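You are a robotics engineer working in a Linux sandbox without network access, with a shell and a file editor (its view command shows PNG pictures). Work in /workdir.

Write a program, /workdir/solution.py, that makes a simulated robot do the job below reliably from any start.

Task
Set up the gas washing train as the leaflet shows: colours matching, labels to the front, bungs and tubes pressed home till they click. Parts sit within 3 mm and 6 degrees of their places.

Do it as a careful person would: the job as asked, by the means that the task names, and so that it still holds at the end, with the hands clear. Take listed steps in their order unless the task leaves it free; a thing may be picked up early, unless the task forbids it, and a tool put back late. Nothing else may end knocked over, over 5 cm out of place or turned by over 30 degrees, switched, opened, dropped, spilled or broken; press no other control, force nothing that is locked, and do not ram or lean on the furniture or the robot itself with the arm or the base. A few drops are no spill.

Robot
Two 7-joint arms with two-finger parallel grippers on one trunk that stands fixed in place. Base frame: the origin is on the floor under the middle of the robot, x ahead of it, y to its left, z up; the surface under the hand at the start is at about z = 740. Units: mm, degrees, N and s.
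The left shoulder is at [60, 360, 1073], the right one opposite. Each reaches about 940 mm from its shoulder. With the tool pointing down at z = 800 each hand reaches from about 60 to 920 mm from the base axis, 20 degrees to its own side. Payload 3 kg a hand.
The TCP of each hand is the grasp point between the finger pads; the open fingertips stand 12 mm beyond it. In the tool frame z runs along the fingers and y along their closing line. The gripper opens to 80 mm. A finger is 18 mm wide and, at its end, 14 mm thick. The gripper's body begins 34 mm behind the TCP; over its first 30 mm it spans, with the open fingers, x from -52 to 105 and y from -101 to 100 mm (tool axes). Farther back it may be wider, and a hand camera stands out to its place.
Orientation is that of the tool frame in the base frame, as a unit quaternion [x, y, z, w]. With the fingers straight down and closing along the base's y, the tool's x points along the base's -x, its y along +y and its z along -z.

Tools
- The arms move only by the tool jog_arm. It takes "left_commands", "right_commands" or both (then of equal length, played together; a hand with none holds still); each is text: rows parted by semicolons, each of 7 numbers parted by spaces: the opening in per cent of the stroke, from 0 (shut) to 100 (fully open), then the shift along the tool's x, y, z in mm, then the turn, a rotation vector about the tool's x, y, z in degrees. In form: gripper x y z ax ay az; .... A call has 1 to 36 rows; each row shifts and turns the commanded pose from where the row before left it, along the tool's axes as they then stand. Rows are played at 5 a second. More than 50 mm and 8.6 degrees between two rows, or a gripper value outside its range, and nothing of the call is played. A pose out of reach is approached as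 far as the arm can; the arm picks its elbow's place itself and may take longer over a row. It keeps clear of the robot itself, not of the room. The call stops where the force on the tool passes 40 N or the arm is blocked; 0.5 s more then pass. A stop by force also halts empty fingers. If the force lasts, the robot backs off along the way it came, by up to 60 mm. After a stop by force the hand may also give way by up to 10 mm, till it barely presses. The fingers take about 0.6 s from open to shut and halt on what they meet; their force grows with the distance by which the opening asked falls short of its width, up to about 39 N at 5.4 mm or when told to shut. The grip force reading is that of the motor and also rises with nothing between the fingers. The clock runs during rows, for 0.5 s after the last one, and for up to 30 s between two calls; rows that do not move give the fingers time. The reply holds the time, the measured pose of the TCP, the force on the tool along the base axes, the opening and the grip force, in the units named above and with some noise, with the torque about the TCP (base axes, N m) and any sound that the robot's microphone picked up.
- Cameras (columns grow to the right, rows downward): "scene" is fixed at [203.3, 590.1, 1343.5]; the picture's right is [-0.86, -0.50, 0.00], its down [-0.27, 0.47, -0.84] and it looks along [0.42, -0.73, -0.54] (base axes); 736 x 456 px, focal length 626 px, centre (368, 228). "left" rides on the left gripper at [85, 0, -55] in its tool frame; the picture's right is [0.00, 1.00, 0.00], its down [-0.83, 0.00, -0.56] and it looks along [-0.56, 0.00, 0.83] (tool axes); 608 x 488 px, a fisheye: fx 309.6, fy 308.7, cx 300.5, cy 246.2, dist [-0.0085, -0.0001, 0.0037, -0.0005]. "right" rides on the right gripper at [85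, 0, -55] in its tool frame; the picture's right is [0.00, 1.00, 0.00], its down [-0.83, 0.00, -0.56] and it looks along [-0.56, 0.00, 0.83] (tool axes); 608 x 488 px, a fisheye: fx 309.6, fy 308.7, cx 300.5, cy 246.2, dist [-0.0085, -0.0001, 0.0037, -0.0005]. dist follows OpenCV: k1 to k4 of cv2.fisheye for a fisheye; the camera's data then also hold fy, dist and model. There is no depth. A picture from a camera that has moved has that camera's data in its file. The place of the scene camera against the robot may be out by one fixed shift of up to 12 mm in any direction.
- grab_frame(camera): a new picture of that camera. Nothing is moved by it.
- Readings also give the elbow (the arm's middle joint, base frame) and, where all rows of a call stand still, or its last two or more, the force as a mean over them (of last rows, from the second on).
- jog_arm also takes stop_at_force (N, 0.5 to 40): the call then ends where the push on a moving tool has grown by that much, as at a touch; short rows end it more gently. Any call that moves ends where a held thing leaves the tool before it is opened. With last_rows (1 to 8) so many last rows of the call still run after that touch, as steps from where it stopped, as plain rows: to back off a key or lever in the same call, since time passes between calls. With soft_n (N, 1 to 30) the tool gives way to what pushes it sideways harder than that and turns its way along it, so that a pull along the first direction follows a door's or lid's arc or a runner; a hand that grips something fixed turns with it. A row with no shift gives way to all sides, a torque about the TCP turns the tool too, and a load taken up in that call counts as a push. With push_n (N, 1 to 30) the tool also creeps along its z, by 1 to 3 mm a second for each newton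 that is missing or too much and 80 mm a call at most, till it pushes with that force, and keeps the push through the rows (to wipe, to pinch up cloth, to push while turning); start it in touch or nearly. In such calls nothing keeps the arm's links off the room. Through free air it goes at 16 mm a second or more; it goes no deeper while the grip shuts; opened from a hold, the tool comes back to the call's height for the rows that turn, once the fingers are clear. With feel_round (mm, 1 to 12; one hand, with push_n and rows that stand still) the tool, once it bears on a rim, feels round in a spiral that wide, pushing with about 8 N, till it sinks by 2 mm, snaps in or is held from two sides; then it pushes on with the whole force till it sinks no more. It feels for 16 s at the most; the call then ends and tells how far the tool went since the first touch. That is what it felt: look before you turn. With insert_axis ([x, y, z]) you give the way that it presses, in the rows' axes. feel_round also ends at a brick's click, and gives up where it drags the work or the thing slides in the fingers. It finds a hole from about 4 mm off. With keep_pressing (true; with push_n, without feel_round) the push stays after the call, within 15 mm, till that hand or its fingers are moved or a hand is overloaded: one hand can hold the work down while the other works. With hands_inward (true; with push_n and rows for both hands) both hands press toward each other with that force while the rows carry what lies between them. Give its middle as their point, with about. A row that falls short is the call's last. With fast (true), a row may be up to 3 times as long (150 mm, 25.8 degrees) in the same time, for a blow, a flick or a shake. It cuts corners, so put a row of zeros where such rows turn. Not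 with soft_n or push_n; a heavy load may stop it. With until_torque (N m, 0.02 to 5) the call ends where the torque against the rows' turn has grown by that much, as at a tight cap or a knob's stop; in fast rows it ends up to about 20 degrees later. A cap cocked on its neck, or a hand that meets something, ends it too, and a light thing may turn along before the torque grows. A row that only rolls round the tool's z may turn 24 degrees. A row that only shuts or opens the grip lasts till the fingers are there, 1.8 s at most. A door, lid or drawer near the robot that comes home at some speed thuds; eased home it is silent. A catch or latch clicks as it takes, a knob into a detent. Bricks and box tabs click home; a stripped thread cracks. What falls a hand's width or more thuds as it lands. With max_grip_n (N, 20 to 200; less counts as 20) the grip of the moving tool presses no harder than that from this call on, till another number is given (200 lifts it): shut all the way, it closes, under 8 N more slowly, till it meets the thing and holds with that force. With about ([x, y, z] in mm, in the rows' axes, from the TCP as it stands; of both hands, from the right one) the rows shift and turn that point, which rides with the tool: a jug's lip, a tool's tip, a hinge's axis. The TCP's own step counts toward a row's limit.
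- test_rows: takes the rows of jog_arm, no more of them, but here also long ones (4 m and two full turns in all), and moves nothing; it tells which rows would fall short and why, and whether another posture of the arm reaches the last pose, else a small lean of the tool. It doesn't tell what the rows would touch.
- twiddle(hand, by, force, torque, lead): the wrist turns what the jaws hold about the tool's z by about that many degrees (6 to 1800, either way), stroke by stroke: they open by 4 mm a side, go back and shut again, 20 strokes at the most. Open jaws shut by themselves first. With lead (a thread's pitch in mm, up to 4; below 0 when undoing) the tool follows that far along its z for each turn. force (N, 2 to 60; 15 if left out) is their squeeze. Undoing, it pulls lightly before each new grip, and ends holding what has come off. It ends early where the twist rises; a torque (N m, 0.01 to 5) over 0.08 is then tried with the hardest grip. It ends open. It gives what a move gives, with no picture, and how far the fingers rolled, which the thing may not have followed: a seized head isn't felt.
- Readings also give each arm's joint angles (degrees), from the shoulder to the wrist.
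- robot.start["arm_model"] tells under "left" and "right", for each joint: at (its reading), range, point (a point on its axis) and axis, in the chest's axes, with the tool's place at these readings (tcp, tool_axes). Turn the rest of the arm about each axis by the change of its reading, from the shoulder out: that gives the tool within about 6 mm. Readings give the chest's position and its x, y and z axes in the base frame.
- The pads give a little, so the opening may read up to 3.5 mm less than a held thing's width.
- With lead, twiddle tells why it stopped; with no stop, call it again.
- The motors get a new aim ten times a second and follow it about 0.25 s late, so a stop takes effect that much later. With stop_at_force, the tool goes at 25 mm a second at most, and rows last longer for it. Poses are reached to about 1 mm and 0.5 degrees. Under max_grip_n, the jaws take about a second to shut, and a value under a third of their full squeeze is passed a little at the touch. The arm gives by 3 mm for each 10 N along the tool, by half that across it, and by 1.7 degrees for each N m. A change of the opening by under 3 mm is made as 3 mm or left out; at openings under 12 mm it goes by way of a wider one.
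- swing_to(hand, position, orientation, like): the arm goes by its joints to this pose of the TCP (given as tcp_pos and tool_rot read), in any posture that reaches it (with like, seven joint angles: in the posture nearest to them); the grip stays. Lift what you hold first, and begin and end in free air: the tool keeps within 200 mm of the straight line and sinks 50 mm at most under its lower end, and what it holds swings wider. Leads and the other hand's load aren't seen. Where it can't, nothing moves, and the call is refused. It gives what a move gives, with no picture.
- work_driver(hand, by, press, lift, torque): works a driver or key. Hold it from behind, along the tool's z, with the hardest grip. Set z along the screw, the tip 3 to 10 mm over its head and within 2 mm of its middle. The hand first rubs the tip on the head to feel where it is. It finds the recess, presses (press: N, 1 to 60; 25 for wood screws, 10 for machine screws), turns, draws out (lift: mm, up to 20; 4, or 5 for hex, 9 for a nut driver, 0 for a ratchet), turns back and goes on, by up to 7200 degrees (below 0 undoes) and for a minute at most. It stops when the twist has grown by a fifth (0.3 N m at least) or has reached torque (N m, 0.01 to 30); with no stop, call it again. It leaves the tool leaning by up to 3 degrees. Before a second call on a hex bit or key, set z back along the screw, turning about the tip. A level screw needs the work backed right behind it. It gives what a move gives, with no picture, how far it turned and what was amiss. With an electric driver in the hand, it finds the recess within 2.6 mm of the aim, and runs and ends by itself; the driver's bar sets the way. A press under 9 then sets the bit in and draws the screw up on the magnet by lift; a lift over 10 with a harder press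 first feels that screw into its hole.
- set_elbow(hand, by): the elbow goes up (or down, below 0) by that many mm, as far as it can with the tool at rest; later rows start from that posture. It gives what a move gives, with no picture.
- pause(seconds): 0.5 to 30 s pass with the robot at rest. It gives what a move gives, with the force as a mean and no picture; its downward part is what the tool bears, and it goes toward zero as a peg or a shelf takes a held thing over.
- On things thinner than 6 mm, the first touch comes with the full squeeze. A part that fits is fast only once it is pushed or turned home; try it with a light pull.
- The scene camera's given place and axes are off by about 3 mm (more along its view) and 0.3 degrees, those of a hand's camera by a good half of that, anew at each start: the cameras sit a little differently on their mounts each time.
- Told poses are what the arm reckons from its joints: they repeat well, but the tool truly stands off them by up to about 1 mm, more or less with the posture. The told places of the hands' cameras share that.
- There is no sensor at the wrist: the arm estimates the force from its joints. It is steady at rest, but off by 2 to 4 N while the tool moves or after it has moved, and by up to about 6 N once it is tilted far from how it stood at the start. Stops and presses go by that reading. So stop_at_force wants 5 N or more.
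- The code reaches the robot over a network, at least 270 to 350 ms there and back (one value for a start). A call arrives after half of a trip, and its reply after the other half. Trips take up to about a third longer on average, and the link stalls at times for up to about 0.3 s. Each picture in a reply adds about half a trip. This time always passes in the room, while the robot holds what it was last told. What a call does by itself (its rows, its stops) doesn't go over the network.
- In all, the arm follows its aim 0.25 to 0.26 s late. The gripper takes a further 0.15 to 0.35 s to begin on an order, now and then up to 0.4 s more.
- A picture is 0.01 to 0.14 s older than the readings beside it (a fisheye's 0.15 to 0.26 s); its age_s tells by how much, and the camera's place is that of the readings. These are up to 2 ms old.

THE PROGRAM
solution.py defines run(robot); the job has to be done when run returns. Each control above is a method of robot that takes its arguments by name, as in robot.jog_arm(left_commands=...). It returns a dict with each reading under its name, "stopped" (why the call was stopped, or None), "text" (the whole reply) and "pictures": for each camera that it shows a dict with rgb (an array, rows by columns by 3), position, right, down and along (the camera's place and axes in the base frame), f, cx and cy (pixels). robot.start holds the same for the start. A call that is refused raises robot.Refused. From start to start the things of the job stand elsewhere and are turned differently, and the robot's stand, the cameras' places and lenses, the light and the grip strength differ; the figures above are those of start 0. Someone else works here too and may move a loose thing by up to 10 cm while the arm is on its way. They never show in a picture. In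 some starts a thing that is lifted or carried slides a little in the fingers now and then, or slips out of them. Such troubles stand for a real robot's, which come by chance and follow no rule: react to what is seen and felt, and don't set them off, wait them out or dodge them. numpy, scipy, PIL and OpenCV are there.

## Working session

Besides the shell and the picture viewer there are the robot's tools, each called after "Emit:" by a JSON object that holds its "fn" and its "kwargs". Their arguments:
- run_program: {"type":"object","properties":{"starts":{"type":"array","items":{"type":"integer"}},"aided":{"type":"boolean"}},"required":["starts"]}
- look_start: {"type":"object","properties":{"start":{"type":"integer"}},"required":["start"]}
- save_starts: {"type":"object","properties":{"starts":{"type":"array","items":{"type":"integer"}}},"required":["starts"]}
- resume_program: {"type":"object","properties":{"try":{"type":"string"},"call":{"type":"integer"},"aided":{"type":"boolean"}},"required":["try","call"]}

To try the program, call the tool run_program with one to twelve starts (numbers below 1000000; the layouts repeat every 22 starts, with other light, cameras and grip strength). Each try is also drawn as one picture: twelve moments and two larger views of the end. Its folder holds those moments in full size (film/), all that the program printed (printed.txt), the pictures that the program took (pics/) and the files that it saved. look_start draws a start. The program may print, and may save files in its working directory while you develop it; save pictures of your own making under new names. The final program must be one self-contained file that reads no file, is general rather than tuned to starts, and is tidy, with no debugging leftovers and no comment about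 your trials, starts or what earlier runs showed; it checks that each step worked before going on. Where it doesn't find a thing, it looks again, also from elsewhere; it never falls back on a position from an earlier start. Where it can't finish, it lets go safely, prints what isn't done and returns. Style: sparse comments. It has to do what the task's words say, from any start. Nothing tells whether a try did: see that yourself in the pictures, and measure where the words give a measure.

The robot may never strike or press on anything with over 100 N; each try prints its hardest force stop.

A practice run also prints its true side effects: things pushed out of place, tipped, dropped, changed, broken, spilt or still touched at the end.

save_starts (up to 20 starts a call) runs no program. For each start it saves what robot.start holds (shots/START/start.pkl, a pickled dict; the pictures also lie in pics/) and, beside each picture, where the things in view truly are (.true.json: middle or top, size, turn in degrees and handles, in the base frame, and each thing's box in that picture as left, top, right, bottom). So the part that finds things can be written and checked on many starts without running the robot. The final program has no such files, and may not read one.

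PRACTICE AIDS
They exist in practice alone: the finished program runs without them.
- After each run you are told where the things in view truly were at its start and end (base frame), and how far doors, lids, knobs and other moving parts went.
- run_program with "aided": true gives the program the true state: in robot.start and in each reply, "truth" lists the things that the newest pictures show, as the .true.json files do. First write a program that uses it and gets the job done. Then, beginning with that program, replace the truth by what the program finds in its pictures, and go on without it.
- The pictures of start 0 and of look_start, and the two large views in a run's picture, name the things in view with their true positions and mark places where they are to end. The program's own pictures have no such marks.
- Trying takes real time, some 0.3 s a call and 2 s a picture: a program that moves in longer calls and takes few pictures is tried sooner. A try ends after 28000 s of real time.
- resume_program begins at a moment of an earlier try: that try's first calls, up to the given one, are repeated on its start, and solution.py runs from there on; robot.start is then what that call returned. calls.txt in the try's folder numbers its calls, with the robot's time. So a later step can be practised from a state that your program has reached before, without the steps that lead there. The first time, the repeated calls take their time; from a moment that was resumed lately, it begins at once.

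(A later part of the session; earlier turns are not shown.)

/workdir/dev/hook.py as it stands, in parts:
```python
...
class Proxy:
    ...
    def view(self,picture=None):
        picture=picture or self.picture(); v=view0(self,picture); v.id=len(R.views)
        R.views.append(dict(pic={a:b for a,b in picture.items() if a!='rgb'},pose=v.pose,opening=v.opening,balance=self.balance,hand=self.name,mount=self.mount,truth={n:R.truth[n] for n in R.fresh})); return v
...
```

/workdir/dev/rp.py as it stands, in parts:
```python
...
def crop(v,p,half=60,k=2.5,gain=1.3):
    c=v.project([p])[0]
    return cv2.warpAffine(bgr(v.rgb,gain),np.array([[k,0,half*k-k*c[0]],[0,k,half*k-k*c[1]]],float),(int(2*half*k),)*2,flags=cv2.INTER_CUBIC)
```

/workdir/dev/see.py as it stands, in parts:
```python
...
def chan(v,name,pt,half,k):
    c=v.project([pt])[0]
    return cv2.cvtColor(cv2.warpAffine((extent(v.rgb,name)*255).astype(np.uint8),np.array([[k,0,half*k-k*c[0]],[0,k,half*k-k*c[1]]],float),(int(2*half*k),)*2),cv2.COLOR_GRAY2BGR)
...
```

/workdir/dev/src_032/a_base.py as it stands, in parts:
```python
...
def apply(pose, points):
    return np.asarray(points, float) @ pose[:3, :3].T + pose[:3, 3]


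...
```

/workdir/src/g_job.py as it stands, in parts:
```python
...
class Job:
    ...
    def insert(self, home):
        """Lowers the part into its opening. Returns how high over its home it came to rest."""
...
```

Emit:
{"fn": "run_program", "kwargs": {"starts": [152,153,154,155,156,157,158,159]}}

```text
start 152: the program ran to its end; ended at 2750 s after 1276 calls; force stops 0; side effects: none; picture: runs/033_start152/film.png
truly, at the start (base frame, mm): generator bottle middle [546.0, 4.0, 782.0], turned -78.0 degrees; wash bottle middle [767.0, 366.0, 782.0], turned -82.0 degrees; trap bottle middle [876.0, 211.0, 782.0], turned 19.0 degrees; red bung middle [625.0, 308.0, 753.0], turned -176.0 degrees; blue bung middle [694.0, -268.0, 753.0], turned 148.0 degrees; yellow bung middle [667.0, -176.0, 753.0], turned -113.0 degrees; blue link tube middle [785.0, 125.0, 805.0], turned -90.0 degrees; yellow link tube middle [785.0, -44.0, 805.0], turned -90.0 degrees; thistle funnel middle [753.0, -29.0, 752.0], turned 39.0 degrees; drying tube middle [785.0, 205.0, 848.0], turned -90.0 degrees; sodium ball middle [649.0, 500.0, 763.0], turned -90.0 degrees; chloride ball middle [711.0, 500.0, 772.0], turned -90.0 degrees; tubing rack middle [785.0, 60.0, 783.0], turned -90.0 degrees; chloride ball middle [649.0, 560.0, 772.0], turned -90.0 degrees
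truly, at the end (base frame, mm): generator bottle middle [635.0, 151.0, 788.0], turned -90.0 degrees; wash bottle middle [636.0, 61.0, 788.0], turned -90.0 degrees; trap bottle middle [636.0, -30.0, 788.0], turned -90.0 degrees; red bung middle [635.0, 151.0, 831.0], turned -89.0 degrees; blue bung middle [636.0, 61.0, 831.0], turned -91.0 degrees; yellow bung middle [636.0, -30.0, 831.0], turned -89.0 degrees; blue link tube middle [635.0, 100.0, 823.0], turned -90.0 degrees; yellow link tube middle [635.0, 10.0, 823.0], turned -90.0 degrees; thistle funnel middle [753.0, -30.0, 752.0], turned 76.0 degrees; drying tube middle [636.0, -41.0, 866.0], turned -120.0 degrees; sodium ball middle [649.0, 500.0, 763.0], turned -90.0 degrees; chloride ball middle [649.0, 560.0, 772.0], turned -90.0 degrees
the thistle funnel isn't where it was: looking again.
the thistle funnel isn't where it was: looking again.
the thistle funnel isn't where it was: looking again.
the thistle funnel isn't where it was: looking again.
the thistle funnel isn't where it was: looking again.
the thistle funnel isn't where it was: looking again.
the thistle funnel isn't where it was: looking again.
the thistle funnel isn't where it was: looking again.
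the thistle funnel isn't where it was: looking again.
the thistle funnel isn't where it was: looking again.
the thistle funnel isn't where it was: looking again.
the thistle funnel isn't where it was: looking again.
the thistle funnel isn't where it was: looking again.
the thistle funnel isn't where it was: looking again.
the thistle funnel isn't where it was: looking again.
the thistle funnel isn't where it was: looking again.
the thistle funnel isn't where it was: looking again.
the thistle funnel isn't where it was: looking again.
the thistle funnel isn't where it was: looking again.
The thistle funnel isn't in place.

start 153: the program ran to its end; ended at 800 s after 401 calls; force stops 0; side effects: none; picture: runs/033_start153/film.png
truly, at the start (base frame, mm): generator bottle middle [561.0, 53.0, 782.0], turned 127.0 degrees; wash bottle middle [723.0, 353.0, 782.0], turned 10.0 degrees; trap bottle middle [577.0, 379.0, 782.0], turned 169.0 degrees; red bung middle [708.0, 280.0, 753.0], turned -79.0 degrees; blue bung middle [787.0, -226.0, 753.0], turned 25.0 degrees; yellow bung middle [620.0, -138.0, 753.0], turned 173.0 degrees; blue link tube middle [794.0, 142.0, 805.0], turned -90.0 degrees; yellow link tube middle [794.0, -27.0, 805.0], turned -90.0 degrees; thistle funnel middle [777.0, -315.0, 749.0], turned -61.0 degrees; drying tube middle [794.0, 222.0, 848.0], turned -90.0 degrees; sodium ball middle [649.0, 500.0, 763.0], turned -90.0 degrees; chloride ball middle [711.0, 500.0, 772.0], turned -90.0 degrees; tubing rack middle [794.0, 77.0, 783.0], turned -90.0 degrees; chloride ball middle [649.0, 560.0, 772.0], turned -90.0 degrees; peg board middle [680.0, 560.0, 751.0], turned -90.0 degrees; sodium ball middle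 [711.0, 560.0, 763.0], turned -90.0 degrees
truly, at the end (base frame, mm): generator bottle middle [635.0, 150.0, 788.0], turned -90.0 degrees; wash bottle middle [636.0, 60.0, 788.0], turned -90.0 degrees; trap bottle middle [636.0, -30.0, 788.0], turned -90.0 degrees; red bung middle [635.0, 150.0, 831.0], turned -90.0 degrees; blue bung middle [635.0, 60.0, 831.0], turned -89.0 degrees; yellow bung middle [636.0, -30.0, 831.0], turned -90.0 degrees; blue link tube middle [635.0, 100.0, 823.0], turned -90.0 degrees; yellow link tube middle [636.0, 10.0, 823.0], turned -90.0 degrees; thistle funnel middle [635.0, 150.0, 844.0], turned -16.0 degrees; drying tube middle [636.0, -41.0, 866.0], turned -150.0 degrees; sodium ball middle [649.0, 500.0, 763.0], turned -90.0 degrees; chloride ball middle [649.0, 560.0, 772.0], turned -90.0 degrees

start 154: the program ran to its end; ended at 759 s after 400 calls; force stops 0; side effects: none; picture: runs/033_start154/film.png
truly, at the start (base frame, mm): generator bottle middle [520.0, -145.0, 782.0], turned -72.0 degrees; wash bottle middle [611.0, 217.0, 782.0], turned -13.0 degrees; trap bottle middle [497.0, -13.0, 782.0], turned -168.0 degrees; red bung middle [769.0, 159.0, 753.0], turned -75.0 degrees; blue bung middle [623.0, -328.0, 753.0], turned -177.0 degrees; yellow bung middle [741.0, -180.0, 753.0], turned -166.0 degrees; blue link tube middle [823.0, 4.0, 805.0], turned -92.0 degrees; yellow link tube middle [817.0, -165.0, 805.0], turned -92.0 degrees; thistle funnel middle [610.0, 106.0, 751.0], turned -161.0 degrees; drying tube middle [825.0, 84.0, 848.0], turned -92.0 degrees; sodium ball middle [649.0, 400.0, 763.0], turned -90.0 degrees; chloride ball middle [711.0, 400.0, 772.0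], turned -90.0 degrees; tubing rack middle [820.0, -61.0, 783.0], turned -92.0 degrees; chloride ball middle [649.0, 460.0, 772.0], turned -90.0 degrees
truly, at the end (base frame, mm): generator bottle middle [635.0, 50.0, 788.0], turned -90.0 degrees; wash bottle middle [636.0, -39.0, 788.0], turned -89.0 degrees; trap bottle middle [636.0, -130.0, 788.0], turned -90.0 degrees; red bung middle [635.0, 50.0, 831.0], turned -90.0 degrees; blue bung middle [636.0, -39.0, 831.0], turned -89.0 degrees; yellow bung middle [636.0, -130.0, 831.0], turned -90.0 degrees; blue link tube middle [635.0, 0.0, 823.0], turned -89.0 degrees; yellow link tube middle [636.0, -90.0, 823.0], turned -90.0 degrees; thistle funnel middle [635.0, 50.0, 844.0], turned 7.0 degrees; drying tube middle [636.0, -141.0, 866.0], turned -120.0 degrees; sodium ball middle [649.0, 400.0, 763.0], turned -90.0 degrees; chloride ball middle [649.0, 460.0, 772.0], turned -90.0 degrees; chloride ball middle [711.0, 400.0, 772.0], turned -90.0 degrees; sodium ball middle [649.0, 520.0, 763.0], turned -90.0 degrees; peg board middle [680.0, 460.0, 751.0], turned -90.0 degrees; sodium ball middle [711.0, 460.0, 763.0], turned -90.0 degrees

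start 155: the program ran to its end; ended at 842 s after 428 calls; force stops 0; side effects: none; picture: runs/033_start155/film.png
truly, at the start (base frame, mm): generator bottle middle [867.0, -29.0, 782.0], turned 123.0 degrees; wash bottle middle [566.0, 236.0, 782.0], turned -50.0 degrees; trap bottle middle [544.0, 57.0, 782.0], turned -120.0 degrees; red bung middle [577.0, 152.0, 753.0], turned -57.0 degrees; blue bung middle [597.0, -188.0, 753.0], turned 21.0 degrees; yellow bung middle [707.0, -135.0, 753.0], turned -150.0 degrees; blue link tube middle [785.0, 75.0, 805.0], turned -90.0 degrees; yellow link tube middle [785.0, -94.0, 805.0], turned -90.0 degrees; thistle funnel middle [728.0, 61.0, 749.0], turned -9.0 degrees; drying tube middle [785.0, 155.0, 848.0], turned -90.0 degrees; sodium ball middle [649.0, 450.0, 763.0], turned -90.0 degrees; chloride ball middle [711.0, 450.0, 772.0], turned -90.0 degrees; tubing rack middle [785.0, 10.0, 783.0], turned -90.0 degrees; chloride ball middle [649.0, 510.0, 772.0], turned -90.0 degrees
truly, at the end (base frame, mm): generator bottle middle [635.0, 101.0, 788.0], turned -90.0 degrees; wash bottle middle [636.0, 11.0, 788.0], turned -90.0 degrees; trap bottle middle [636.0, -79.0, 788.0], turned -90.0 degrees; red bung middle [635.0, 101.0, 831.0], turned -90.0 degrees; blue bung middle [636.0, 11.0, 831.0], turned -90.0 degrees; yellow bung middle [636.0, -79.0, 831.0], turned -91.0 degrees; blue link tube middle [635.0, 50.0, 823.0], turned -90.0 degrees; yellow link tube middle [636.0, -40.0, 823.0], turned -90.0 degrees; thistle funnel middle [635.0, 101.0, 844.0], turned -28.0 degrees; drying tube middle [636.0, -90.0, 866.0], turned 149.0 degrees; sodium ball middle [649.0, 450.0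, 763.0], turned -90.0 degrees; chloride ball middle [649.0, 510.0, 772.0], turned -90.0 degrees; chloride ball middle [711.0, 450.0, 772.0], turned -90.0 degrees

start 156: the program ran to its end; ended at 2065 s after 1002 calls; force stops 0; side effects: none; picture: runs/033_start156/film.png
truly, at the start (base frame, mm): generator bottle middle [631.0, -322.0, 782.0], turned -86.0 degrees; wash bottle middle [590.0, 190.0, 782.0], turned 116.0 degrees; trap bottle middle [486.0, 261.0, 782.0], turned 113.0 degrees; red bung middle [758.0, 284.0, 753.0], turned -32.0 degrees; blue bung middle [820.0, -174.0, 753.0], turned 6.0 degrees; yellow bung middle [658.0, -168.0, 753.0], turned 157.0 degrees; blue link tube middle [873.0, 128.0, 805.0], turned -82.0 degrees; yellow link tube middle [895.0, -39.0, 805.0], turned -82.0 degrees; thistle funnel middle [642.0, 12.0, 766.0], turned -42.0 degrees; drying tube middle [862.0, 208.0, 848.0], turned -82.0 degrees; sodium ball middle [699.0, 500.0, 763.0], turned -90.0 degrees; chloride ball middle [761.0, 500.0, 772.0], turned -90.0 degrees; tubing rack middle [881.0, 64.0, 783.0], turned -82.0 degrees; chloride ball middle [699.0, 560.0, 772.0], turned -90.0 degrees
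truly, at the end (base frame, mm): generator bottle middle [686.0, 151.0, 788.0], turned -90.0 degrees; wash bottle middle [686.0, 61.0, 788.0], turned -90.0 degrees; trap bottle middle [685.0, -30.0, 788.0], turned -91.0 degrees; red bung middle [686.0, 151.0, 831.0], turned -91.0 degrees; blue bung middle [686.0, 61.0, 831.0], turned -90.0 degrees; yellow bung middle [685.0, -30.0, 831.0], turned -90.0 degrees; blue link tube middle [686.0, 100.0, 823.0], turned -90.0 degrees; yellow link tube middle [686.0, 10.0, 823.0], turned -90.0 degrees; thistle funnel middle [686.0, 151.0, 844.0], turned -67.0 degrees; drying tube middle [685.0, -41.0, 866.0], turned -120.0 degrees
the yellow bottle slid in the fingers: looking again.
the yellow bottle slid in the fingers: looking again.
the yellow bottle slid in the fingers: looking again.
the yellow bottle slid in the fingers: looking again.
the yellow bottle slid in the fingers: looking again.
the yellow bottle slid in the fingers: looking again.
the yellow bottle slid in the fingers: looking again.
the yellow bottle slid in the fingers: looking again.

start 157: the program ran to its end; ended at 764 s after 382 calls; force stops 0; side effects: none; picture: runs/033_start157/film.png
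truly, at the start (base frame, mm): generator bottle middle [802.0, -154.0, 782.0], turned -66.0 degrees; wash bottle middle [709.0, 352.0, 782.0], turned -75.0 degrees; trap bottle middle [510.0, 96.0, 782.0], turned -46.0 degrees; red bung middle [664.0, 267.0, 753.0], turned -64.0 degrees; blue bung middle [601.0, -263.0, 753.0], turned 68.0 degrees; yellow bung middle [643.0, -152.0, 753.0], turned -58.0 degrees; blue link tube middle [807.0, 197.0, 805.0], turned -88.0 degrees; yellow link tube middle [814.0, 29.0, 805.0], turned -88.0 degrees; thistle funnel middle [563.0, -63.0, 749.0], turned 0.0 degrees; drying tube middle [803.0, 278.0, 848.0], turned -88.0 degrees; tubing rack middle [810.0, 133.0, 783.0], turned -88.0 degrees; sodium ball middle [649.0, 500.0, 763.0], turned -90.0 degrees; chloride ball middle [711.0, 500.0, 772.0], turned -90.0 degrees; chloride ball middle [649.0, 560.0, 772.0], turned -90.0 degrees
truly, at the end (base frame, mm): generator bottle middle [635.0, 151.0, 788.0], turned -90.0 degrees; wash bottle middle [636.0, 61.0, 788.0], turned -90.0 degrees; trap bottle middle [636.0, -29.0, 788.0], turned -90.0 degrees; red bung middle [635.0, 151.0, 831.0], turned -90.0 degrees; blue bung middle [636.0, 61.0, 831.0], turned -90.0 degrees; yellow bung middle [636.0, -29.0, 831.0], turned -90.0 degrees; blue link tube middle [635.0, 100.0, 823.0], turned -90.0 degrees; yellow link tube middle [636.0, 10.0, 823.0], turned -90.0 degrees; thistle funnel middle [635.0, 151.0, 844.0], turned -78.0 degrees; drying tube middle [636.0, -40.0, 866.0], turned -90.0 degrees; sodium ball middle [649.0, 500.0, 763.0], turned -90.0 degrees; chloride ball middle [649.0, 560.0, 772.0], turned -90.0 degrees

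start 158: the program ran to its end; ended at 1513 s after 698 calls; force stops 0; side effects: none; picture: runs/033_start158/film.png
truly, at the start (base frame, mm): generator bottle middle [476.0, 31.0, 782.0], turned 80.0 degrees; wash bottle middle [659.0, 313.0, 782.0], turned 18.0 degrees; trap bottle middle [677.0, 97.0, 782.0], turned 28.0 degrees; red bung middle [671.0, 218.0, 753.0], turned -105.0 degrees; blue bung middle [617.0, -273.0, 753.0], turned -132.0 degrees; yellow bung middle [537.0, -158.0, 753.0], turned -146.0 degrees; blue link tube middle [787.0, 61.0, 805.0], turned -94.0 degrees; yellow link tube middle [774.0, -108.0, 805.0], turned -94.0 degrees; thistle funnel middle [696.0, -88.0, 749.0], turned -8.0 degrees; drying tube middle [793.0, 141.0, 848.0], turned -94.0 degrees; chloride ball middle [661.0, 450.0, 772.0], turned -90.0 degrees; sodium ball middle [599.0, 450.0, 763.0], turned -90.0 degrees; thumb nut middle [760.0, 446.0, 755.0], turned 90.0 degrees; chloride ball middle [599.0, 510.0, 772.0], turned -90.0 degrees; sodium ball middle [661.0, 510.0, 763.0], turned -90.0 degrees; tubing rack middle [782.0, -3.0, 783.0], turned -94.0 degrees
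truly, at the end (base frame, mm): generator bottle middle [586.0, 100.0, 788.0], turned -90.0 degrees; wash bottle middle [586.0, 11.0, 788.0], turned -90.0 degrees; trap bottle middle [431.0, -11.0, 782.0], turned -60.0 degrees; red bung middle [586.0, 100.0, 831.0], turned -90.0 degrees; blue bung middle [586.0, 11.0, 831.0], turned -90.0 degrees; yellow bung middle [537.0, -158.0, 753.0], turned -146.0 degrees; blue link tube middle [585.0, 50.0, 823.0], turned -90.0 degrees; yellow link tube middle [774.0, -108.0, 805.0], turned -94.0 degrees; thistle funnel middle [586.0, 100.0, 844.0], turned -13.0 degrees; drying tube middle [793.0, 141.0, 848.0], turned -94.0 degrees; sodium ball middle [599.0, 450.0, 763.0], turned -90.0 degrees; chloride ball middle [599.0, 510.0, 772.0], turned -90.0 degrees; chloride ball middle [661.0, 450.0, 772.0], turned -90.0 degrees; peg board middle [630.0, 510.0, 751.0], turned -90.0 degrees; sodium ball middle [599.0, 570.0, 763.0], turned -90.0 degrees; sodium ball middle [661.0, 510.0, 763.0], turned -90.0 degrees
the red bottle slid in the fingers: looking again.
the yellow bottle slipped out: looking again.
the fingers missed the yellow bottle: looking again.
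the yellow bottle isn't where it was: looking again.
The yellow bottle isn't in place.
The yellow bung isn't in place.
The yellow link tube isn't in place.
The drying tube isn't in place.

start 159: the program ran to its end; ended at 803 s after 437 calls; force stops 0; side effects: none; picture: runs/033_start159/film.png
truly, at the start (base frame, mm): generator bottle middle [846.0, -272.0, 782.0], turned 155.0 degrees; wash bottle middle [541.0, 144.0, 782.0], turned -171.0 degrees; trap bottle middle [594.0, -69.0, 782.0], turned -14.0 degrees; red bung middle [646.0, 201.0, 753.0], turned -142.0 degrees; blue bung middle [609.0, -254.0, 753.0], turned -169.0 degrees; yellow bung middle [765.0, -147.0, 753.0], turned 60.0 degrees; blue link tube middle [868.0, 92.0, 805.0], turned -79.0 degrees; yellow link tube middle [901.0, -74.0, 805.0], turned -79.0 degrees; thistle funnel middle [732.0, 151.0, 749.0], turned 38.0 degrees; drying tube middle [852.0, 171.0, 848.0], turned -79.0 degrees; sodium ball middle [699.0, 450.0, 763.0], turned -90.0 degrees; chloride ball middle [761.0, 450.0, 772.0], turned -90.0 degrees; chloride ball middle [699.0, 510.0, 772.0], turned -90.0 degrees
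truly, at the end (base frame, mm): generator bottle middle [686.0, 100.0, 788.0], turned -90.0 degrees; wash bottle middle [685.0, 10.0, 788.0], turned -90.0 degrees; trap bottle middle [686.0, -80.0, 788.0], turned -90.0 degrees; red bung middle [686.0, 100.0, 831.0], turned -90.0 degrees; blue bung middle [685.0, 10.0, 831.0], turned -90.0 degrees; yellow bung middle [686.0, -80.0, 831.0], turned -89.0 degrees; blue link tube middle [685.0, 50.0, 823.0], turned -90.0 degrees; yellow link tube middle [685.0, -40.0, 823.0], turned -89.0 degrees; thistle funnel middle [686.0, 100.0, 844.0], turned 29.0 degrees; drying tube middle [686.0, -91.0, 866.0], turned -120.0 degrees; sodium ball middle [699.0, 450.0, 763.0], turned -90.0 degrees; chloride ball middle [699.0, 510.0, 772.0], turned -90.0 degrees
```

```bash
cd /workdir && cat lg; grep -n "MOVE\|TROUBLE\|search\|likeliest\|refit thistle\|locate" runs/033_start152/log.txt | cut -c1-230 | head -60
```

```text
#!/bin/bash
# ./lg RUN FROM TO [width] : log lines for calls FROM..TO without pictures and joints
awk -v a=$2 -v b=$3 '{n=$1; sub("#","",n)} n+0>=a && n+0<=b && $2!="pic"' /workdir/runs/$1*/log.txt | sed -E 's/ t[0-9.]+ / /; s/stopped in row ([0-9]+) \((left|right) hand\): /STOP\1 /; s/the force on the tool changed by as much.*/force/; s/, /,/g' | if [ -z "$Q" ]; then sed -E 's/ q\[[^]]*\]//'; else cat; fi | cut -c1-${4:-150}
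37:#36 search rbo. bbo. ybo. rbu. bbu. ybu. bli. yli. tfu. dtu.
38:#36 === MOVE red bottle left fit 0.00 tool [545.2 3.7 797.0 y-168.4 l180.0] to [633.7 149.6 803.0 y-179.9 l180.0] cpu53
68:#59 === MOVE blue bottle left fit 3.24 tool [766.2 366.1 797.0 y-171.2 l180.0] to [633.9 59.6 803.0 y-179.9 l180.0] cpu55
101:#85 === MOVE yellow bottle left aside 5.78 tool [874.8 210.7 820.0 y-16.0 l168.0] to [470.0 -10.0 820.0 y140.0 l168.0] cpu63
130:#110 === MOVE yellow bottle left fit 3.24 tool [470.0 -10.0 797.0 y90.0 l180.0] to [634.0 -30.4 803.0 y-179.9 l180.0] cpu69
164:#135 === MOVE red bung left fit 1.47 tool [624.4 307.3 768.0 y94.3 l180.0] to [633.5 149.4 846.0 y-179.9 l180.0] cpu74
205:#168 === MOVE blue bung right fit 1.67 tool [694.3 -269.0 768.0 y87.1 l180.0] to [633.6 59.8 846.0 y-149.9 l180.0] cpu83
251:#206 === MOVE yellow bung right fit 1.47 tool [666.5 -176.8 768.0 y155.2 l180.0] to [633.9 -30.5 846.0 y-179.9 l180.0] cpu94
291:#238 === MOVE blue link tube right fit 2.50 tool [782.9 124.4 857.7 y-90.0 l150.0] to [633.5 99.3 875.7 y-89.2 l150.0] cpu99
343:#281 === MOVE yellow link tube right fit 0.03 tool [785.0 -44.6 858.0 y-89.7 l180.0] to [635.3 9.0 876.0 y-90.7 l180.0] cpu102
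431:#360 likeliest thistle funnel [65, 78] [750.7 -28.4 753.2 y-140.8 l88.8] 1.00 usual [746.2 -32.1 755.0 y39.1 l89.5] 
432:#360 search rboD bboD yboD rbuD bbuD ybuD bliD yliD tfuF dtu.
433:#360 === MOVE tubing rack left aside 0.34 tool [785.2 61.8 822.0 y90.2 l180.0] to [805.2 61.8 822.0 y90.2 l180.0] cpu127
455:#378 !!! TROUBLE the arm was stopped on its way
493:#415 likeliest thistle funnel [82, 95] [752.6 -30.4 752.5 y-142.9 l88.0] 0.99 usual [753.0 -30.8 750.1 y-144.0 l85.0] 
494:#415 search rboD bboD yboD rbuD bbuD ybuD bliD yliD tfu. dtu.
495:#415 === MOVE thistle funnel right aside 9.66 tool [703.6 -70.4 763.7 y-27.3 l158.1] to [472.9 6.7 763.7 y26.7 l158.1] cpu142
501:#420 refit thistle funnel 2 [754.4 -32.3 754.2 y-145.3 l86.6] 0.27 0.00 
502:#420 !!! TROUBLE the thistle funnel isn't where it was
542:#459 likeliest thistle funnel [98, 111] [752.6 -30.2 752.7 y-142.6 l87.7] 0.98 usual [753.2 -30.4 750.1 y-143.9 l85.0] 
543:#459 search rboD bboD yboD rbuD bbuD ybuD bliD yliD tfu. dtu.
544:#459 === MOVE thistle funnel right aside 11.44 tool [703.9 -70.1 763.7 y-27.2 l158.1] to [472.9 6.7 763.7 y26.7 l158.1] cpu160
550:#464 refit thistle funnel 2 [752.7 -29.7 750.1 y-145.5 l85.0] 0.18 0.00 
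551:#464 !!! TROUBLE the thistle funnel isn't where it was
590:#502 likeliest thistle funnel [114, 127] [752.8 -30.1 752.8 y-142.7 l87.4] 1.00 usual [753.0 -30.4 750.1 y-144.0 l85.0] 
591:#502 search rboD bboD yboD rbuD bbuD ybuD bliD yliD tfu. dtu.
592:#502 === MOVE thistle funnel right aside 13.68 tool [703.5 -70.0 763.7 y-27.3 l158.1] to [472.9 6.7 763.7 y26.7 l158.1] cpu176
597:#506 refit thistle funnel 2 [751.4 -28.3 750.1 y-145.0 l85.0] 0.28 0.00 
598:#506 !!! TROUBLE the thistle funnel isn't where it was
636:#543 likeliest thistle funnel [130, 143] [752.6 -30.3 753.4 y-142.7 l87.9] 0.97 usual [752.5 -30.5 753.2 y-142.9 l87.9] 
637:#543 search rboD bboD yboD rbuD bbuD ybuD bliD yliD tfu. dtu.
638:#543 === MOVE thistle funnel right aside 15.04 tool [703.6 -71.0 763.7 y-26.3 l158.1] to [472.9 7.2 763.8 y26.0 l159.3] cpu197
644:#548 refit thistle funnel 2 [749.3 -24.4 750.1 y-145.6 l85.0] 0.23 0.00 
645:#548 !!! TROUBLE the thistle funnel isn't where it was
685:#587 likeliest thistle funnel [146, 159] [752.4 -30.2 753.4 y-141.9 l89.4] 0.98 usual [752.3 -30.5 753.3 y-142.8 l88.0] 
686:#587 search rboD bboD yboD rbuD bbuD ybuD bliD yliD tfu. dtu.
687:#587 === MOVE thistle funnel right aside 17.06 tool [703.6 -71.2 763.7 y-26.1 l158.1] to [472.9 7.2 763.8 y26.0 l159.3] cpu214
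693:#592 refit thistle funnel 2 [749.0 -24.0 750.1 y-145.3 l85.0] 0.19 0.00 
694:#592 !!! TROUBLE the thistle funnel isn't where it was
734:#631 likeliest thistle funnel [162, 175] [752.4 -30.0 752.9 y-142.0 l87.7] 1.01 usual [752.5 -30.6 750.1 y-143.8 l85.0] 
735:#631 search rboD bboD yboD rbuD bbuD ybuD bliD yliD tfu. dtu.
736:#631 === MOVE thistle funnel right aside 19.84 tool [703.2 -70.3 763.7 y-27.1 l158.1] to [472.9 6.7 763.7 y26.7 l158.1] cpu232
742:#636 refit thistle funnel 2 [752.7 -30.8 750.1 y-147.8 l85.0] 0.20 0.00 
743:#636 !!! TROUBLE the thistle funnel isn't where it was
783:#675 likeliest thistle funnel [178, 191] [752.6 -30.1 753.0 y-142.2 l88.8] 0.97 usual [752.5 -30.4 753.4 y-142.9 l88.1] 
784:#675 search rboD bboD yboD rbuD bbuD ybuD bliD yliD tfu. dtu.
785:#675 === MOVE thistle funnel right aside 21.02 tool [703.7 -71.1 763.7 y-26.2 l158.1] to [472.9 7.2 763.8 y26.0 l159.3] cpu256
791:#680 refit thistle funnel 2 [750.1 -26.7 750.1 y-144.0 l85.0] 0.20 0.00 
792:#680 !!! TROUBLE the thistle funnel isn't where it was
832:#719 likeliest thistle funnel [194, 207] [752.9 -30.2 752.9 y-142.3 l88.2] 0.97 usual [752.5 -30.3 753.3 y-142.7 l88.0] 
833:#719 search rboD bboD yboD rbuD bbuD ybuD bliD yliD tfu. dtu.
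834:#719 === MOVE thistle funnel right aside 22.93 tool [703.8 -71.1 763.7 y-26.1 l158.1] to [472.9 7.2 763.8 y26.0 l159.3] cpu275
840:#724 refit thistle funnel 2 [750.2 -26.4 750.1 y-144.8 l85.0] 0.32 0.00 
841:#724 !!! TROUBLE the thistle funnel isn't where it was
880:#762 likeliest thistle funnel [210, 223] [752.9 -30.5 752.8 y-142.5 l87.5] 0.98 usual [752.8 -30.7 753.6 y-142.9 l88.2] 
881:#762 search rboD bboD yboD rbuD bbuD ybuD bliD yliD tfu. dtu.
882:#762 === MOVE thistle funnel right aside 24.86 tool [704.0 -71.4 763.7 y-26.2 l158.1] to [472.9 87.2 763.8 y25.9 l159.4] cpu292
888:#767 refit thistle funnel 2 [752.2 -28.7 757.1 y-144.8 l91.4] 0.37 0.00 
889:#767 !!! TROUBLE the thistle funnel isn't where it was
929:#806 likeliest thistle funnel [226, 239] [752.4 -30.4 753.5 y-142.5 l88.6] 0.97 usual [753.6 -30.6 750.1 y-144.1 l85.0] 
```

```bash
cd /workdir && grep -n "MOVE\|TROUBLE\|search\|likeliest\|refit yellow bo\|locate\|held yellow bo" runs/033_start158/log.txt | cut -c1-230 | head -60
```

```text
37:#36 search rbo. bbo. ybo. rbu. bbu. ybu. bli. yli. tfu. dtu.
38:#36 === MOVE thistle funnel left aside 3.07 tool [682.6 -26.0 762.4 y-45.0 l163.9] to [505.1 300.3 762.4 y-174.5 l163.9] cpu46
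67:#61 === MOVE red bottle right fit 0.00 tool [475.8 31.0 797.0 y-14.0 l180.0] to [584.2 100.1 803.0 y-179.8 l180.0] cpu56
93:#84 !!! TROUBLE the red bottle slid in the fingers
142:#131 likeliest red bottle [22, 35] [477.5 33.8 740.0 y67.6 l0.0] 0.78 usual [476.1 32.9 740.0 y80.0 l0.0] 
143:#131 search rbo. bbo. ybo. rbu. bbu. ybu. bli. yli. tfu. dtu.
144:#131 === MOVE red bottle left fit 0.00 tool [476.1 32.9 797.0 y-10.0 l180.0] to [584.2 100.1 803.0 y-179.8 l180.0] cpu96
178:#158 === MOVE blue bottle left fit 4.83 tool [658.5 313.1 797.0 y-73.7 l180.0] to [584.5 10.1 803.0 y-179.8 l180.0] cpu100
214:#187 === MOVE yellow bottle left aside 4.24 tool [676.6 96.7 820.0 y136.7 l180.0] to [690.0 330.0 820.0 y20.0 l180.0] cpu108
219:#191 refit yellow bottle 2 [676.5 97.2 740.0 y26.7 l0.0] 0.48 0.93 
224:#195 refit yellow bottle 3 [676.6 96.8 740.0 y26.7 l0.0] 0.41 0.67 
233:#203 !!! TROUBLE the yellow bottle slipped out
269:#238 likeliest yellow bottle [51, 64] [724.6 290.8 765.0 y76.9 l90.0] 1.21 usual None 
270:#238 search rboD bboD yboF rbu. bbu. ybu. bli. yli. tfu. dtu.
271:#238 === MOVE yellow bottle left aside 10.39 tool [743.2 369.4 766.4 y-86.8 l147.6] to [431.0 68.9 820.8 y133.0 l119.9] cpu139
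276:#242 locate yellow bottle 2 [724.6 290.8 765.0 y76.9 l90.0] [742.5 375.7 765.0 y-100.9 l90.0] 
277:#242 === MOVE yellow bottle left aside 6.50 tool [727.3 297.2 765.0 y84.6 l144.2] to [610.0 330.0 820.0 y-172.0 l125.0] cpu143
282:#246 locate yellow bottle 3 [742.5 375.7 765.0 y-100.9 l90.0] [742.3 375.6 765.0 y-101.9 l90.0] 
285:#248 !!! TROUBLE the fingers missed the yellow bottle
323:#285 likeliest yellow bottle [68, 81] [726.2 290.9 765.0 y78.0 l90.0] 1.20 usual None 
324:#285 search rboD bboD yboF rbu. bbu. ybu. bli. yli. tfu. dtu.
325:#285 === MOVE yellow bottle left aside 14.08 tool [742.9 369.1 765.0 y78.0 l173.0] to [850.0 310.0 765.0 y-0.0 l173.0] cpu167
330:#289 locate yellow bottle 2 [726.2 290.9 765.0 y78.0 l90.0] [726.9 291.7 765.0 y78.0 l90.0] 
335:#293 locate yellow bottle 3 [726.9 291.7 765.0 y78.0 l90.0] [726.8 291.2 765.0 y78.7 l90.0] 
385:#341 likeliest yellow bottle [85, 98] [768.5 309.1 765.0 y0.5 l90.0] 1.25 usual None 
386:#341 search rboD bboD yboF rbu. bbu. ybu. bli. yli. tfu. dtu.
387:#341 === MOVE yellow bottle left aside 13.84 tool [848.5 309.9 765.0 y-179.5 l180.0] to [430.0 -170.0 765.0 y90.0 l180.0] cpu193
392:#345 locate yellow bottle 2 [768.5 309.1 765.0 y0.5 l90.0] [769.5 307.1 765.0 y2.4 l90.0] 
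397:#349 locate yellow bottle 3 [769.5 307.1 765.0 y2.4 l90.0] [769.7 310.2 765.0 y-1.5 l90.0] 
451:#401 likeliest yellow bottle [102, 115] [430.2 -83.3 765.0 y-87.2 l90.0] 1.36 usual None 
452:#401 search rboD bboD yboF rbu. bbu. ybu. bli. yli. tfu. dtu.
453:#401 === MOVE yellow bottle right aside 7.41 tool [434.1 -163.2 765.0 y87.2 l144.2] to [430.0 -10.0 820.0 y-128.0 l125.0] cpu215
458:#405 locate yellow bottle 2 [430.2 -83.3 765.0 y-87.2 l90.0] [435.4 -168.8 765.0 y93.6 l90.0] 
459:#405 === MOVE yellow bottle right aside 5.72 tool [431.9 -111.9 773.6 y-86.4 l120.0] to [437.4 -5.7 797.0 y30.0 l150.0] cpu221
464:#409 locate yellow bottle 3 [435.4 -168.8 765.0 y93.6 l90.0] [435.3 -168.4 765.0 y93.4 l90.0] 
516:#459 likeliest yellow bottle [119, 132] [431.4 -7.8 824.0 y-60.7 l180.0] 0.48 usual None 
517:#459 search rboD bboD yboF rbu. bbu. ybu. bli. yli. tfu. dtu.
518:#459 === MOVE yellow bottle right aside 17.75 tool [438.3 -3.9 812.0 y-150.7 l126.0] to [424.0 -20.4 773.0 y60.0 l144.0] cpu261
524:#464 locate yellow bottle 2 [431.4 -7.8 824.0 y-60.7 l180.0] [428.4 -6.0 745.7 y135.3 l9.5] 
525:#464 === MOVE yellow bottle left aside 2.73 tool [429.5 -15.3 802.0 y44.6 l170.5] to [690.0 330.0 797.0 y-0.0 l180.0] cpu269
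532:#470 !!! TROUBLE the yellow bottle isn't where it was
533:#470 locate yellow bottle 3 [428.4 -6.0 745.7 y135.3 l9.5] [428.4 -6.0 745.7 y135.3 l9.5] 
571:#507 likeliest yellow bottle [136, 149] [431.4 -8.1 824.0 y-61.3 l180.0] 0.47 usual None 
572:#507 search rboD bboD yboF rbu. bbu. ybu. bli. yli. tfu. dtu.
573:#507 === MOVE yellow bottle right aside 17.76 tool [438.4 -4.2 812.0 y-151.3 l126.0] to [424.0 -20.4 773.0 y60.0 l144.0] cpu311
579:#512 locate yellow bottle 2 [431.4 -8.1 824.0 y-61.3 l180.0] [430.2 -11.8 824.0 y22.6 l180.0] 
580:#512 === MOVE red bung left fit 1.57 tool [670.9 217.9 768.0 y164.4 l180.0] to [584.6 99.8 846.0 y-179.8 l180.0] cpu318
622:#546 === MOVE blue bung right fit 1.47 tool [615.7 -272.9 768.0 y137.2 l180.0] to [585.4 9.9 846.0 y-179.8 l180.0] cpu327
662:#578 === MOVE blue link tube right fit 1.33 tool [785.8 61.6 857.9 y-94.2 l160.0] to [583.8 49.2 875.9 y-90.5 l160.0] cpu329
716:#623 === MOVE thistle funnel left fit 0.31 tool [503.2 300.8 757.0 y150.1 l138.0] to [585.9 98.5 907.5 y-29.8 l137.0] cpu334
801:#698 likeliest yellow bottle [176, 189] [430.8 -8.1 824.0 y-57.8 l180.0] 0.49 usual None 
802:#698 search rboD bboD yboF rbuD bbuD ybu. bliD yli. tfuD dtu.
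```

View /workdir/runs/033_start158/film.png

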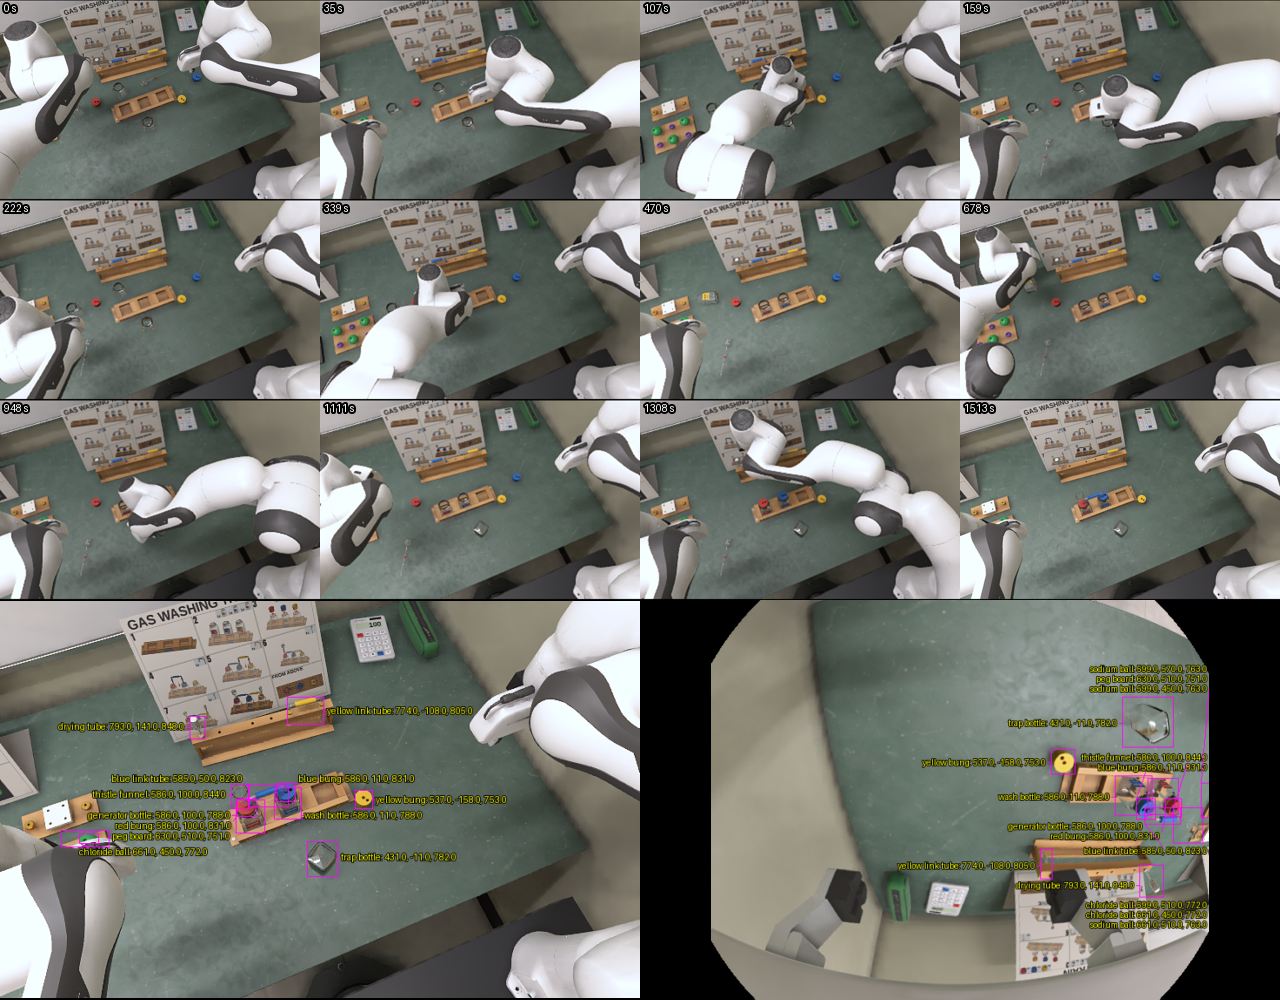

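```bash
cd /workdir && cat dev/rp.py dev/st.py dev/cases.py dev/see.py; cat ov; ls runs/033_start158
```

```text
import sys,pickle,glob; sys.path.insert(0,'/workdir/dev')
from sv import *
class Run:
    def __init__(s,name):
        s.dir=glob.glob(f'/workdir/runs/{name}*')[0]; s.V,s.fits=pickle.load(open(s.dir+'/rec.pkl','rb')); s.pics=sorted((f for f in glob.glob(s.dir+'/pics/*.png') if '/000_' not in f),key=lambda f:int(f.split('/')[-1].split('_')[0])); s.parts={p.name:p for p in parts_list()}
    def view(s,i,tool=False):
        d=s.V[i]; pic=dict(d['pic']); pic['rgb']=cv2.imread(s.pics[pic['k']])[:,:,::-1]
        v=View(pic,d['pose'],d['opening'],d['balance'],d['hand'],d['mount']); v.n=pic['n']; v.mount=d['mount']; v.truth=d['truth']
        return v.moved(d['mount']) if tool else v
    def of(s,kind,name=''): return [f for f in s.fits if f[0]==kind and name in f[1]]
def over(v,lines,half=110,k=2,gain=1.3,centre=None,reach=2):
    pts=np.concatenate([l[2][0] for l in lines]); px=v.project(pts)
    c=(px.min(0)+px.max(0))/2 if centre is None else np.array(centre)
    im=cv2.warpAffine(bgr(v.rgb*(0.6+0.4/255*v.free[...,None]),gain),np.array([[k,0,half*k-k*c[0]],[0,k,half*k-k*c[1]]],float),(int(2*half*k),)*2,flags=cv2.INTER_CUBIC)
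    for name,floor,o in lines:
        at,nrm,good,seen=find_edges(v,name,o,reach,floor); p0=v.project(o[0]); ok=good&(np.abs(((p0-at)*nrm).sum(1))<0.9)
        for p,g,sn in zip(p0,ok,seen): cv2.circle(im,tuple(((p-c+half)*k*16).astype(int)),16,(0,255,0) if g else (255,0,255) if sn else (90,90,90),-1,cv2.LINE_AA,4)
    return im
def surveys(r):
    """index lists of the survey views of a run"""
    z=[abs((d['pose']@inverse(d['mount']))[2,3]-990)<3 and lean(d['pose']@inverse(d['mount']))>178 and d['opening']>78 for d in r.V]
    out=[];i=0
    while i+14<=len(z):
        if all(z[i:i+14]): out.append(list(range(i,i+14))); i+=14
        else: i+=1
    return out
def crop(v,p,half=60,k=2.5,gain=1.3):
    c=v.project([p])[0]
    return cv2.warpAffine(bgr(v.rgb,gain),np.array([[k,0,half*k-k*c[0]],[0,k,half*k-k*c[1]]],float),(int(2*half*k),)*2,flags=cv2.INTER_CUBIC)
import sys,pickle,glob; sys.path.insert(0,'/workdir/dev')
from sv import *
np.set_printoptions(precision=1,suppress=True,linewidth=150)
def state(run,n):
    S=pickle.loads(pickle.load(open(glob.glob(f'/workdir/runs/{run}*')[0]+'/states.pkl','rb'))[n])
    b=Bench.__new__(Bench); b.__dict__=S['bench']; b.__dict__.setdefault('front',max(300,b.tray[0,3]-345)); parts=parts_list()
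    for p,s in zip(parts,S['parts']): p.pose,p.done,p.shifts,p.fallen,p.last_seen=(s+(False,None))[:5]
    arms=[]
    for d in S['arms']:
        a=Arm.__new__(Arm); a.__dict__=dict(d,readings=S['readings']); k=Kinematics.__new__(Kinematics); k.__dict__=a.kinematics; a.kinematics=k; arms.append(a)
    return Planner(arms,b,parts)
"""replays find of fallen parts: python3 dev/cases.py KIND [i n]"""
import sys,os,re,time,json; sys.path.insert(0,'/workdir/dev')
from rp import *
from st import state
class Raw:
    def __init__(s,name):
        s.dir=f'/workdir/runs/{name}'; s.pics=sorted((f for f in glob.glob(s.dir+'/pics/*.png') if '/000_' not in f),key=lambda f:int(f.split('/')[-1].split('_')[0])); s.cal={}
        for h,k in (('left',0),('right',7)):
            P=[s.pic(i) for i in range(k,k+3)]; s.cal[h]=calibrate_mount(P,80),white_balance(P[:2])
    def pic(s,i):
        d=json.load(open(s.pics[i][:-3]+'json')); d['rgb']=cv2.imread(s.pics[i])[:,:,::-1]; return d
    def view(s,i):
        d=s.pic(i); h='left' if 'left' in s.pics[i] else 'right'; m,b=s.cal[h]
        return View(d,told_pose(d)@inverse(MOUNT)@m,80,b,h,m)
def cases(kind,runs='0{25,26,27,28,29,3?,4?}*'):
    out=[]
    for d in sorted(glob.glob('/workdir/runs/0[234]*')):
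        if not os.path.exists(d+'/log.txt'): continue
        seen=set(); drop={}
        for l in open(d+'/log.txt'):
            m=re.match(r'#(\d+) DROP (.*?) \[(\S+) (\S+) (\S+)',l)
            if m: drop[m[2]]=np.array([float(m[k]) for k in (3,4,5)])
            m=re.match(r'#(\d+) likeliest (.*?) \[(\d+), (\d+)\].* T(\(old\))?\[(-?\d+), (-?\d+), (-?\d+)\] y(\S+) l(\d+)',l)
            if m and kind in m[2] and int(m[4])-int(m[3])==13:
                t=np.array([int(m[k]) for k in (6,7,8)],float); key=(m[2],*(t//15))
                if key in seen or (int(m[10])<4 and 'funnel' not in m[2]): continue
                seen.add(key); out.append((os.path.basename(d),int(m[1]),m[2],int(m[3]),t,int(m[9]),int(m[10]),drop.pop(m[2],t)))
    return out
def setup(c):
    run,n,name,first,t,yaw,tilt,last=c
    if os.path.exists(f'/workdir/runs/{run}/rec.pkl'):
        r=Run(run); S=pickle.load(open(r.dir+'/states.pkl','rb')); P0=state(run,min(S)); P=state(run,min(m for m in S if m>=n))
    else:
        r=Raw(run); f=f'/workdir/dev/cache/raw{run}.pkl'
        if not os.path.exists(f):
            o=[]
            for a in (0,first):
                j=Job.__new__(Job); j.arms,j.parts,j.bench=[],parts_list(),None; vs=[r.view(i) for i in range(a,a+14)]
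                b=Bench(vs)
                for p in j.parts: p.pose=p.find(vs,b) if a==0 or p.name!=name else None
                b.note_clutter(vs,j.parts); o.append(({k:v for k,v in b.__dict__.items() if k not in('grid','covered')},[p.pose for p in j.parts]))
            pickle.dump(o,open(f,'wb'))
        Ps=[]
        for bd,ps in pickle.load(open(f,'rb')):
            b=Bench.__new__(Bench); b.__dict__=bd; parts=parts_list()
            for p,q in zip(parts,ps): p.pose=q
            Ps.append(Planner(state('032_start99',37).arms,b,parts))
        P0,P=Ps
    k=[p.name for p in P.parts].index(name); part=P.parts[k]; clutter=P.bench.clutter; P.bench.clutter=[]; solids=Planner(P.arms,P.bench,P.parts).solids(None,part); P.bench.clutter=clutter
    part.first_seen=(P0.parts[k].pose,[r.view(i) for i in range(14)]) if P0.parts[k].pose is not None else None; part.last_seen=last
    return r,P,part,[r.view(i) for i in range(first,first+14)],solids
MID={'bottle':(0,0,42),'bung':(0,0,-13),'link':(0,0,-51),'funnel':(0,0,-0.5),'drying':(0,0,22)}
def middle(part,pose): return apply(pose,[v for k,v in MID.items() if k in part.name][0])
if __name__=='__main__':
    cs=cases(sys.argv[1]); i,n=map(int,sys.argv[2:4]) if len(sys.argv)>3 else (0,1)
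    for c in cs[i::n]:
        if len(sys.argv)>4 and not any(a in c[0] for a in sys.argv[4:]): continue
        r,P,part,views,solids=setup(c); t0=time.process_time(); pose,score=part.likeliest(views,solids)
        print(c[0],c[1],c[2][:3],c[4].astype(int),f'y{c[5]} l{c[6]}','->',*(('NONE',) if pose is None else (f'err {np.linalg.norm(middle(part,pose)-c[4]):.0f} b{bearing(pose[:,2]):.0f} l{lean(pose):.0f} s{score:.2f}',)),f'{time.process_time()-t0:.0f}s',flush=True)
import sys; sys.path.insert(0,'/workdir/dev')
from cases import *
def chan(v,name,pt,half,k):
    c=v.project([pt])[0]
    return cv2.cvtColor(cv2.warpAffine((extent(v.rgb,name)*255).astype(np.uint8),np.array([[k,0,half*k-k*c[0]],[0,k,half*k-k*c[1]]],float),(int(2*half*k),)*2),cv2.COLOR_GRAY2BGR)
if __name__=='__main__':
    rows=[]
    for c in cases(sys.argv[1]):
        if any(a in f'{c[0]}:{c[1]}' for a in sys.argv[3:]):
            r,P,part,views,solids=setup(c); near=nearest_views(views,c[4],5); near+=near[-1:]*(5-len(near))
            rows+=[np.hstack([crop(v,c[4],70,1.8) for v in near]),np.hstack([chan(v,sys.argv[2],c[4],70,1.8) for v in near])]
    cv2.imwrite('/tmp/a.png',cv2.resize(np.vstack(rows),None,fx=0.85,fy=0.85,interpolation=cv2.INTER_AREA))
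#!/bin/bash
# ./ov RUN... : the moves of a run in brief
for r in "$@"; do for d in /workdir/runs/$r*; do echo -n "== ${d##*/}"; grep -E "MOVE|TROUBLE|^#[0-9]+ (lower|press|DROP)" $d/log.txt | sed -E 's/ tool .*//; s/=== MOVE //; s/ (left|right) / /; s/ tube//; s/thistle //; s/!!! TROUBLE/!!/; s/(red|blue|yellow) (bo|bu|li)[a-z]*/\1\2/; s/red/r/; s/blue/b/; s/yellow/y/; s/funnel/fun/; s/drying/dry/' | awk '{ if ($2=="lower") printf(" %.0f", $3); else if ($2=="DROP") printf(" DROP"); else if ($2=="press") printf(" P%s",substr($3,1,1)); else if ($2=="!!") {printf(" !%s-%s-%s",substr($1,2),$(NF-1),$NF)} else printf(" |%s %s%s",substr($1,2),$2,($3=="fit"?"":">"))}' | cut -c1-${W:-700}; echo; done; done
calls.txt
film
film.png
log.txt
pics
printed.txt
rec.pkl
solution.py
states.pkl
```

```bash
cd /workdir && export OMP_NUM_THREADS=1 OPENBLAS_NUM_THREADS=1 && cat > dev/t70.py <<'EOF'
import sys; sys.path.insert(0,'/workdir/dev')
from see import *
r=Run('033_start158')
rows=[]
for f in r.of('fallen'):
    print(f[1],f[2],f[3][:3,3].round(),f[4][:3,3].round())
F=r.of('fallen')
for k in (0,6,8):
    f=F[k]; vs=[r.view(i) for i in f[2]]; c=apply(f[3],42*Z)
    rows.append(np.hstack([crop(v,c,100,1.5) for v in vs[:2]]+[chan(v,'foreign',c,100,1.5) for v in vs[:2]]))
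cv2.imwrite('/tmp/a.png',np.vstack(rows))
EOF
python3 dev/t70.py
```

```text
yellow bottle [65, 66] [725. 291. 765.] [742. 376. 765.]
yellow bottle [65, 66, 67] [742. 376. 765.] [742. 376. 765.]
yellow bottle [82, 83] [726. 291. 765.] [727. 292. 765.]
yellow bottle [82, 83, 84] [727. 292. 765.] [727. 291. 765.]
yellow bottle [99, 100] [769. 309. 765.] [769. 307. 765.]
yellow bottle [99, 100, 101] [769. 307. 765.] [770. 310. 765.]
yellow bottle [116, 117] [430. -83. 765.] [ 435. -169.  765.]
yellow bottle [116, 117, 118] [ 435. -169.  765.] [ 435. -168.  765.]
yellow bottle [133, 134] [431.  -8. 824.] [428.  -6. 746.]
yellow bottle [133, 134, 135] [428.  -6. 746.] [428.  -6. 746.]
yellow bottle [150, 151] [431.  -8. 824.] [430. -12. 824.]
```

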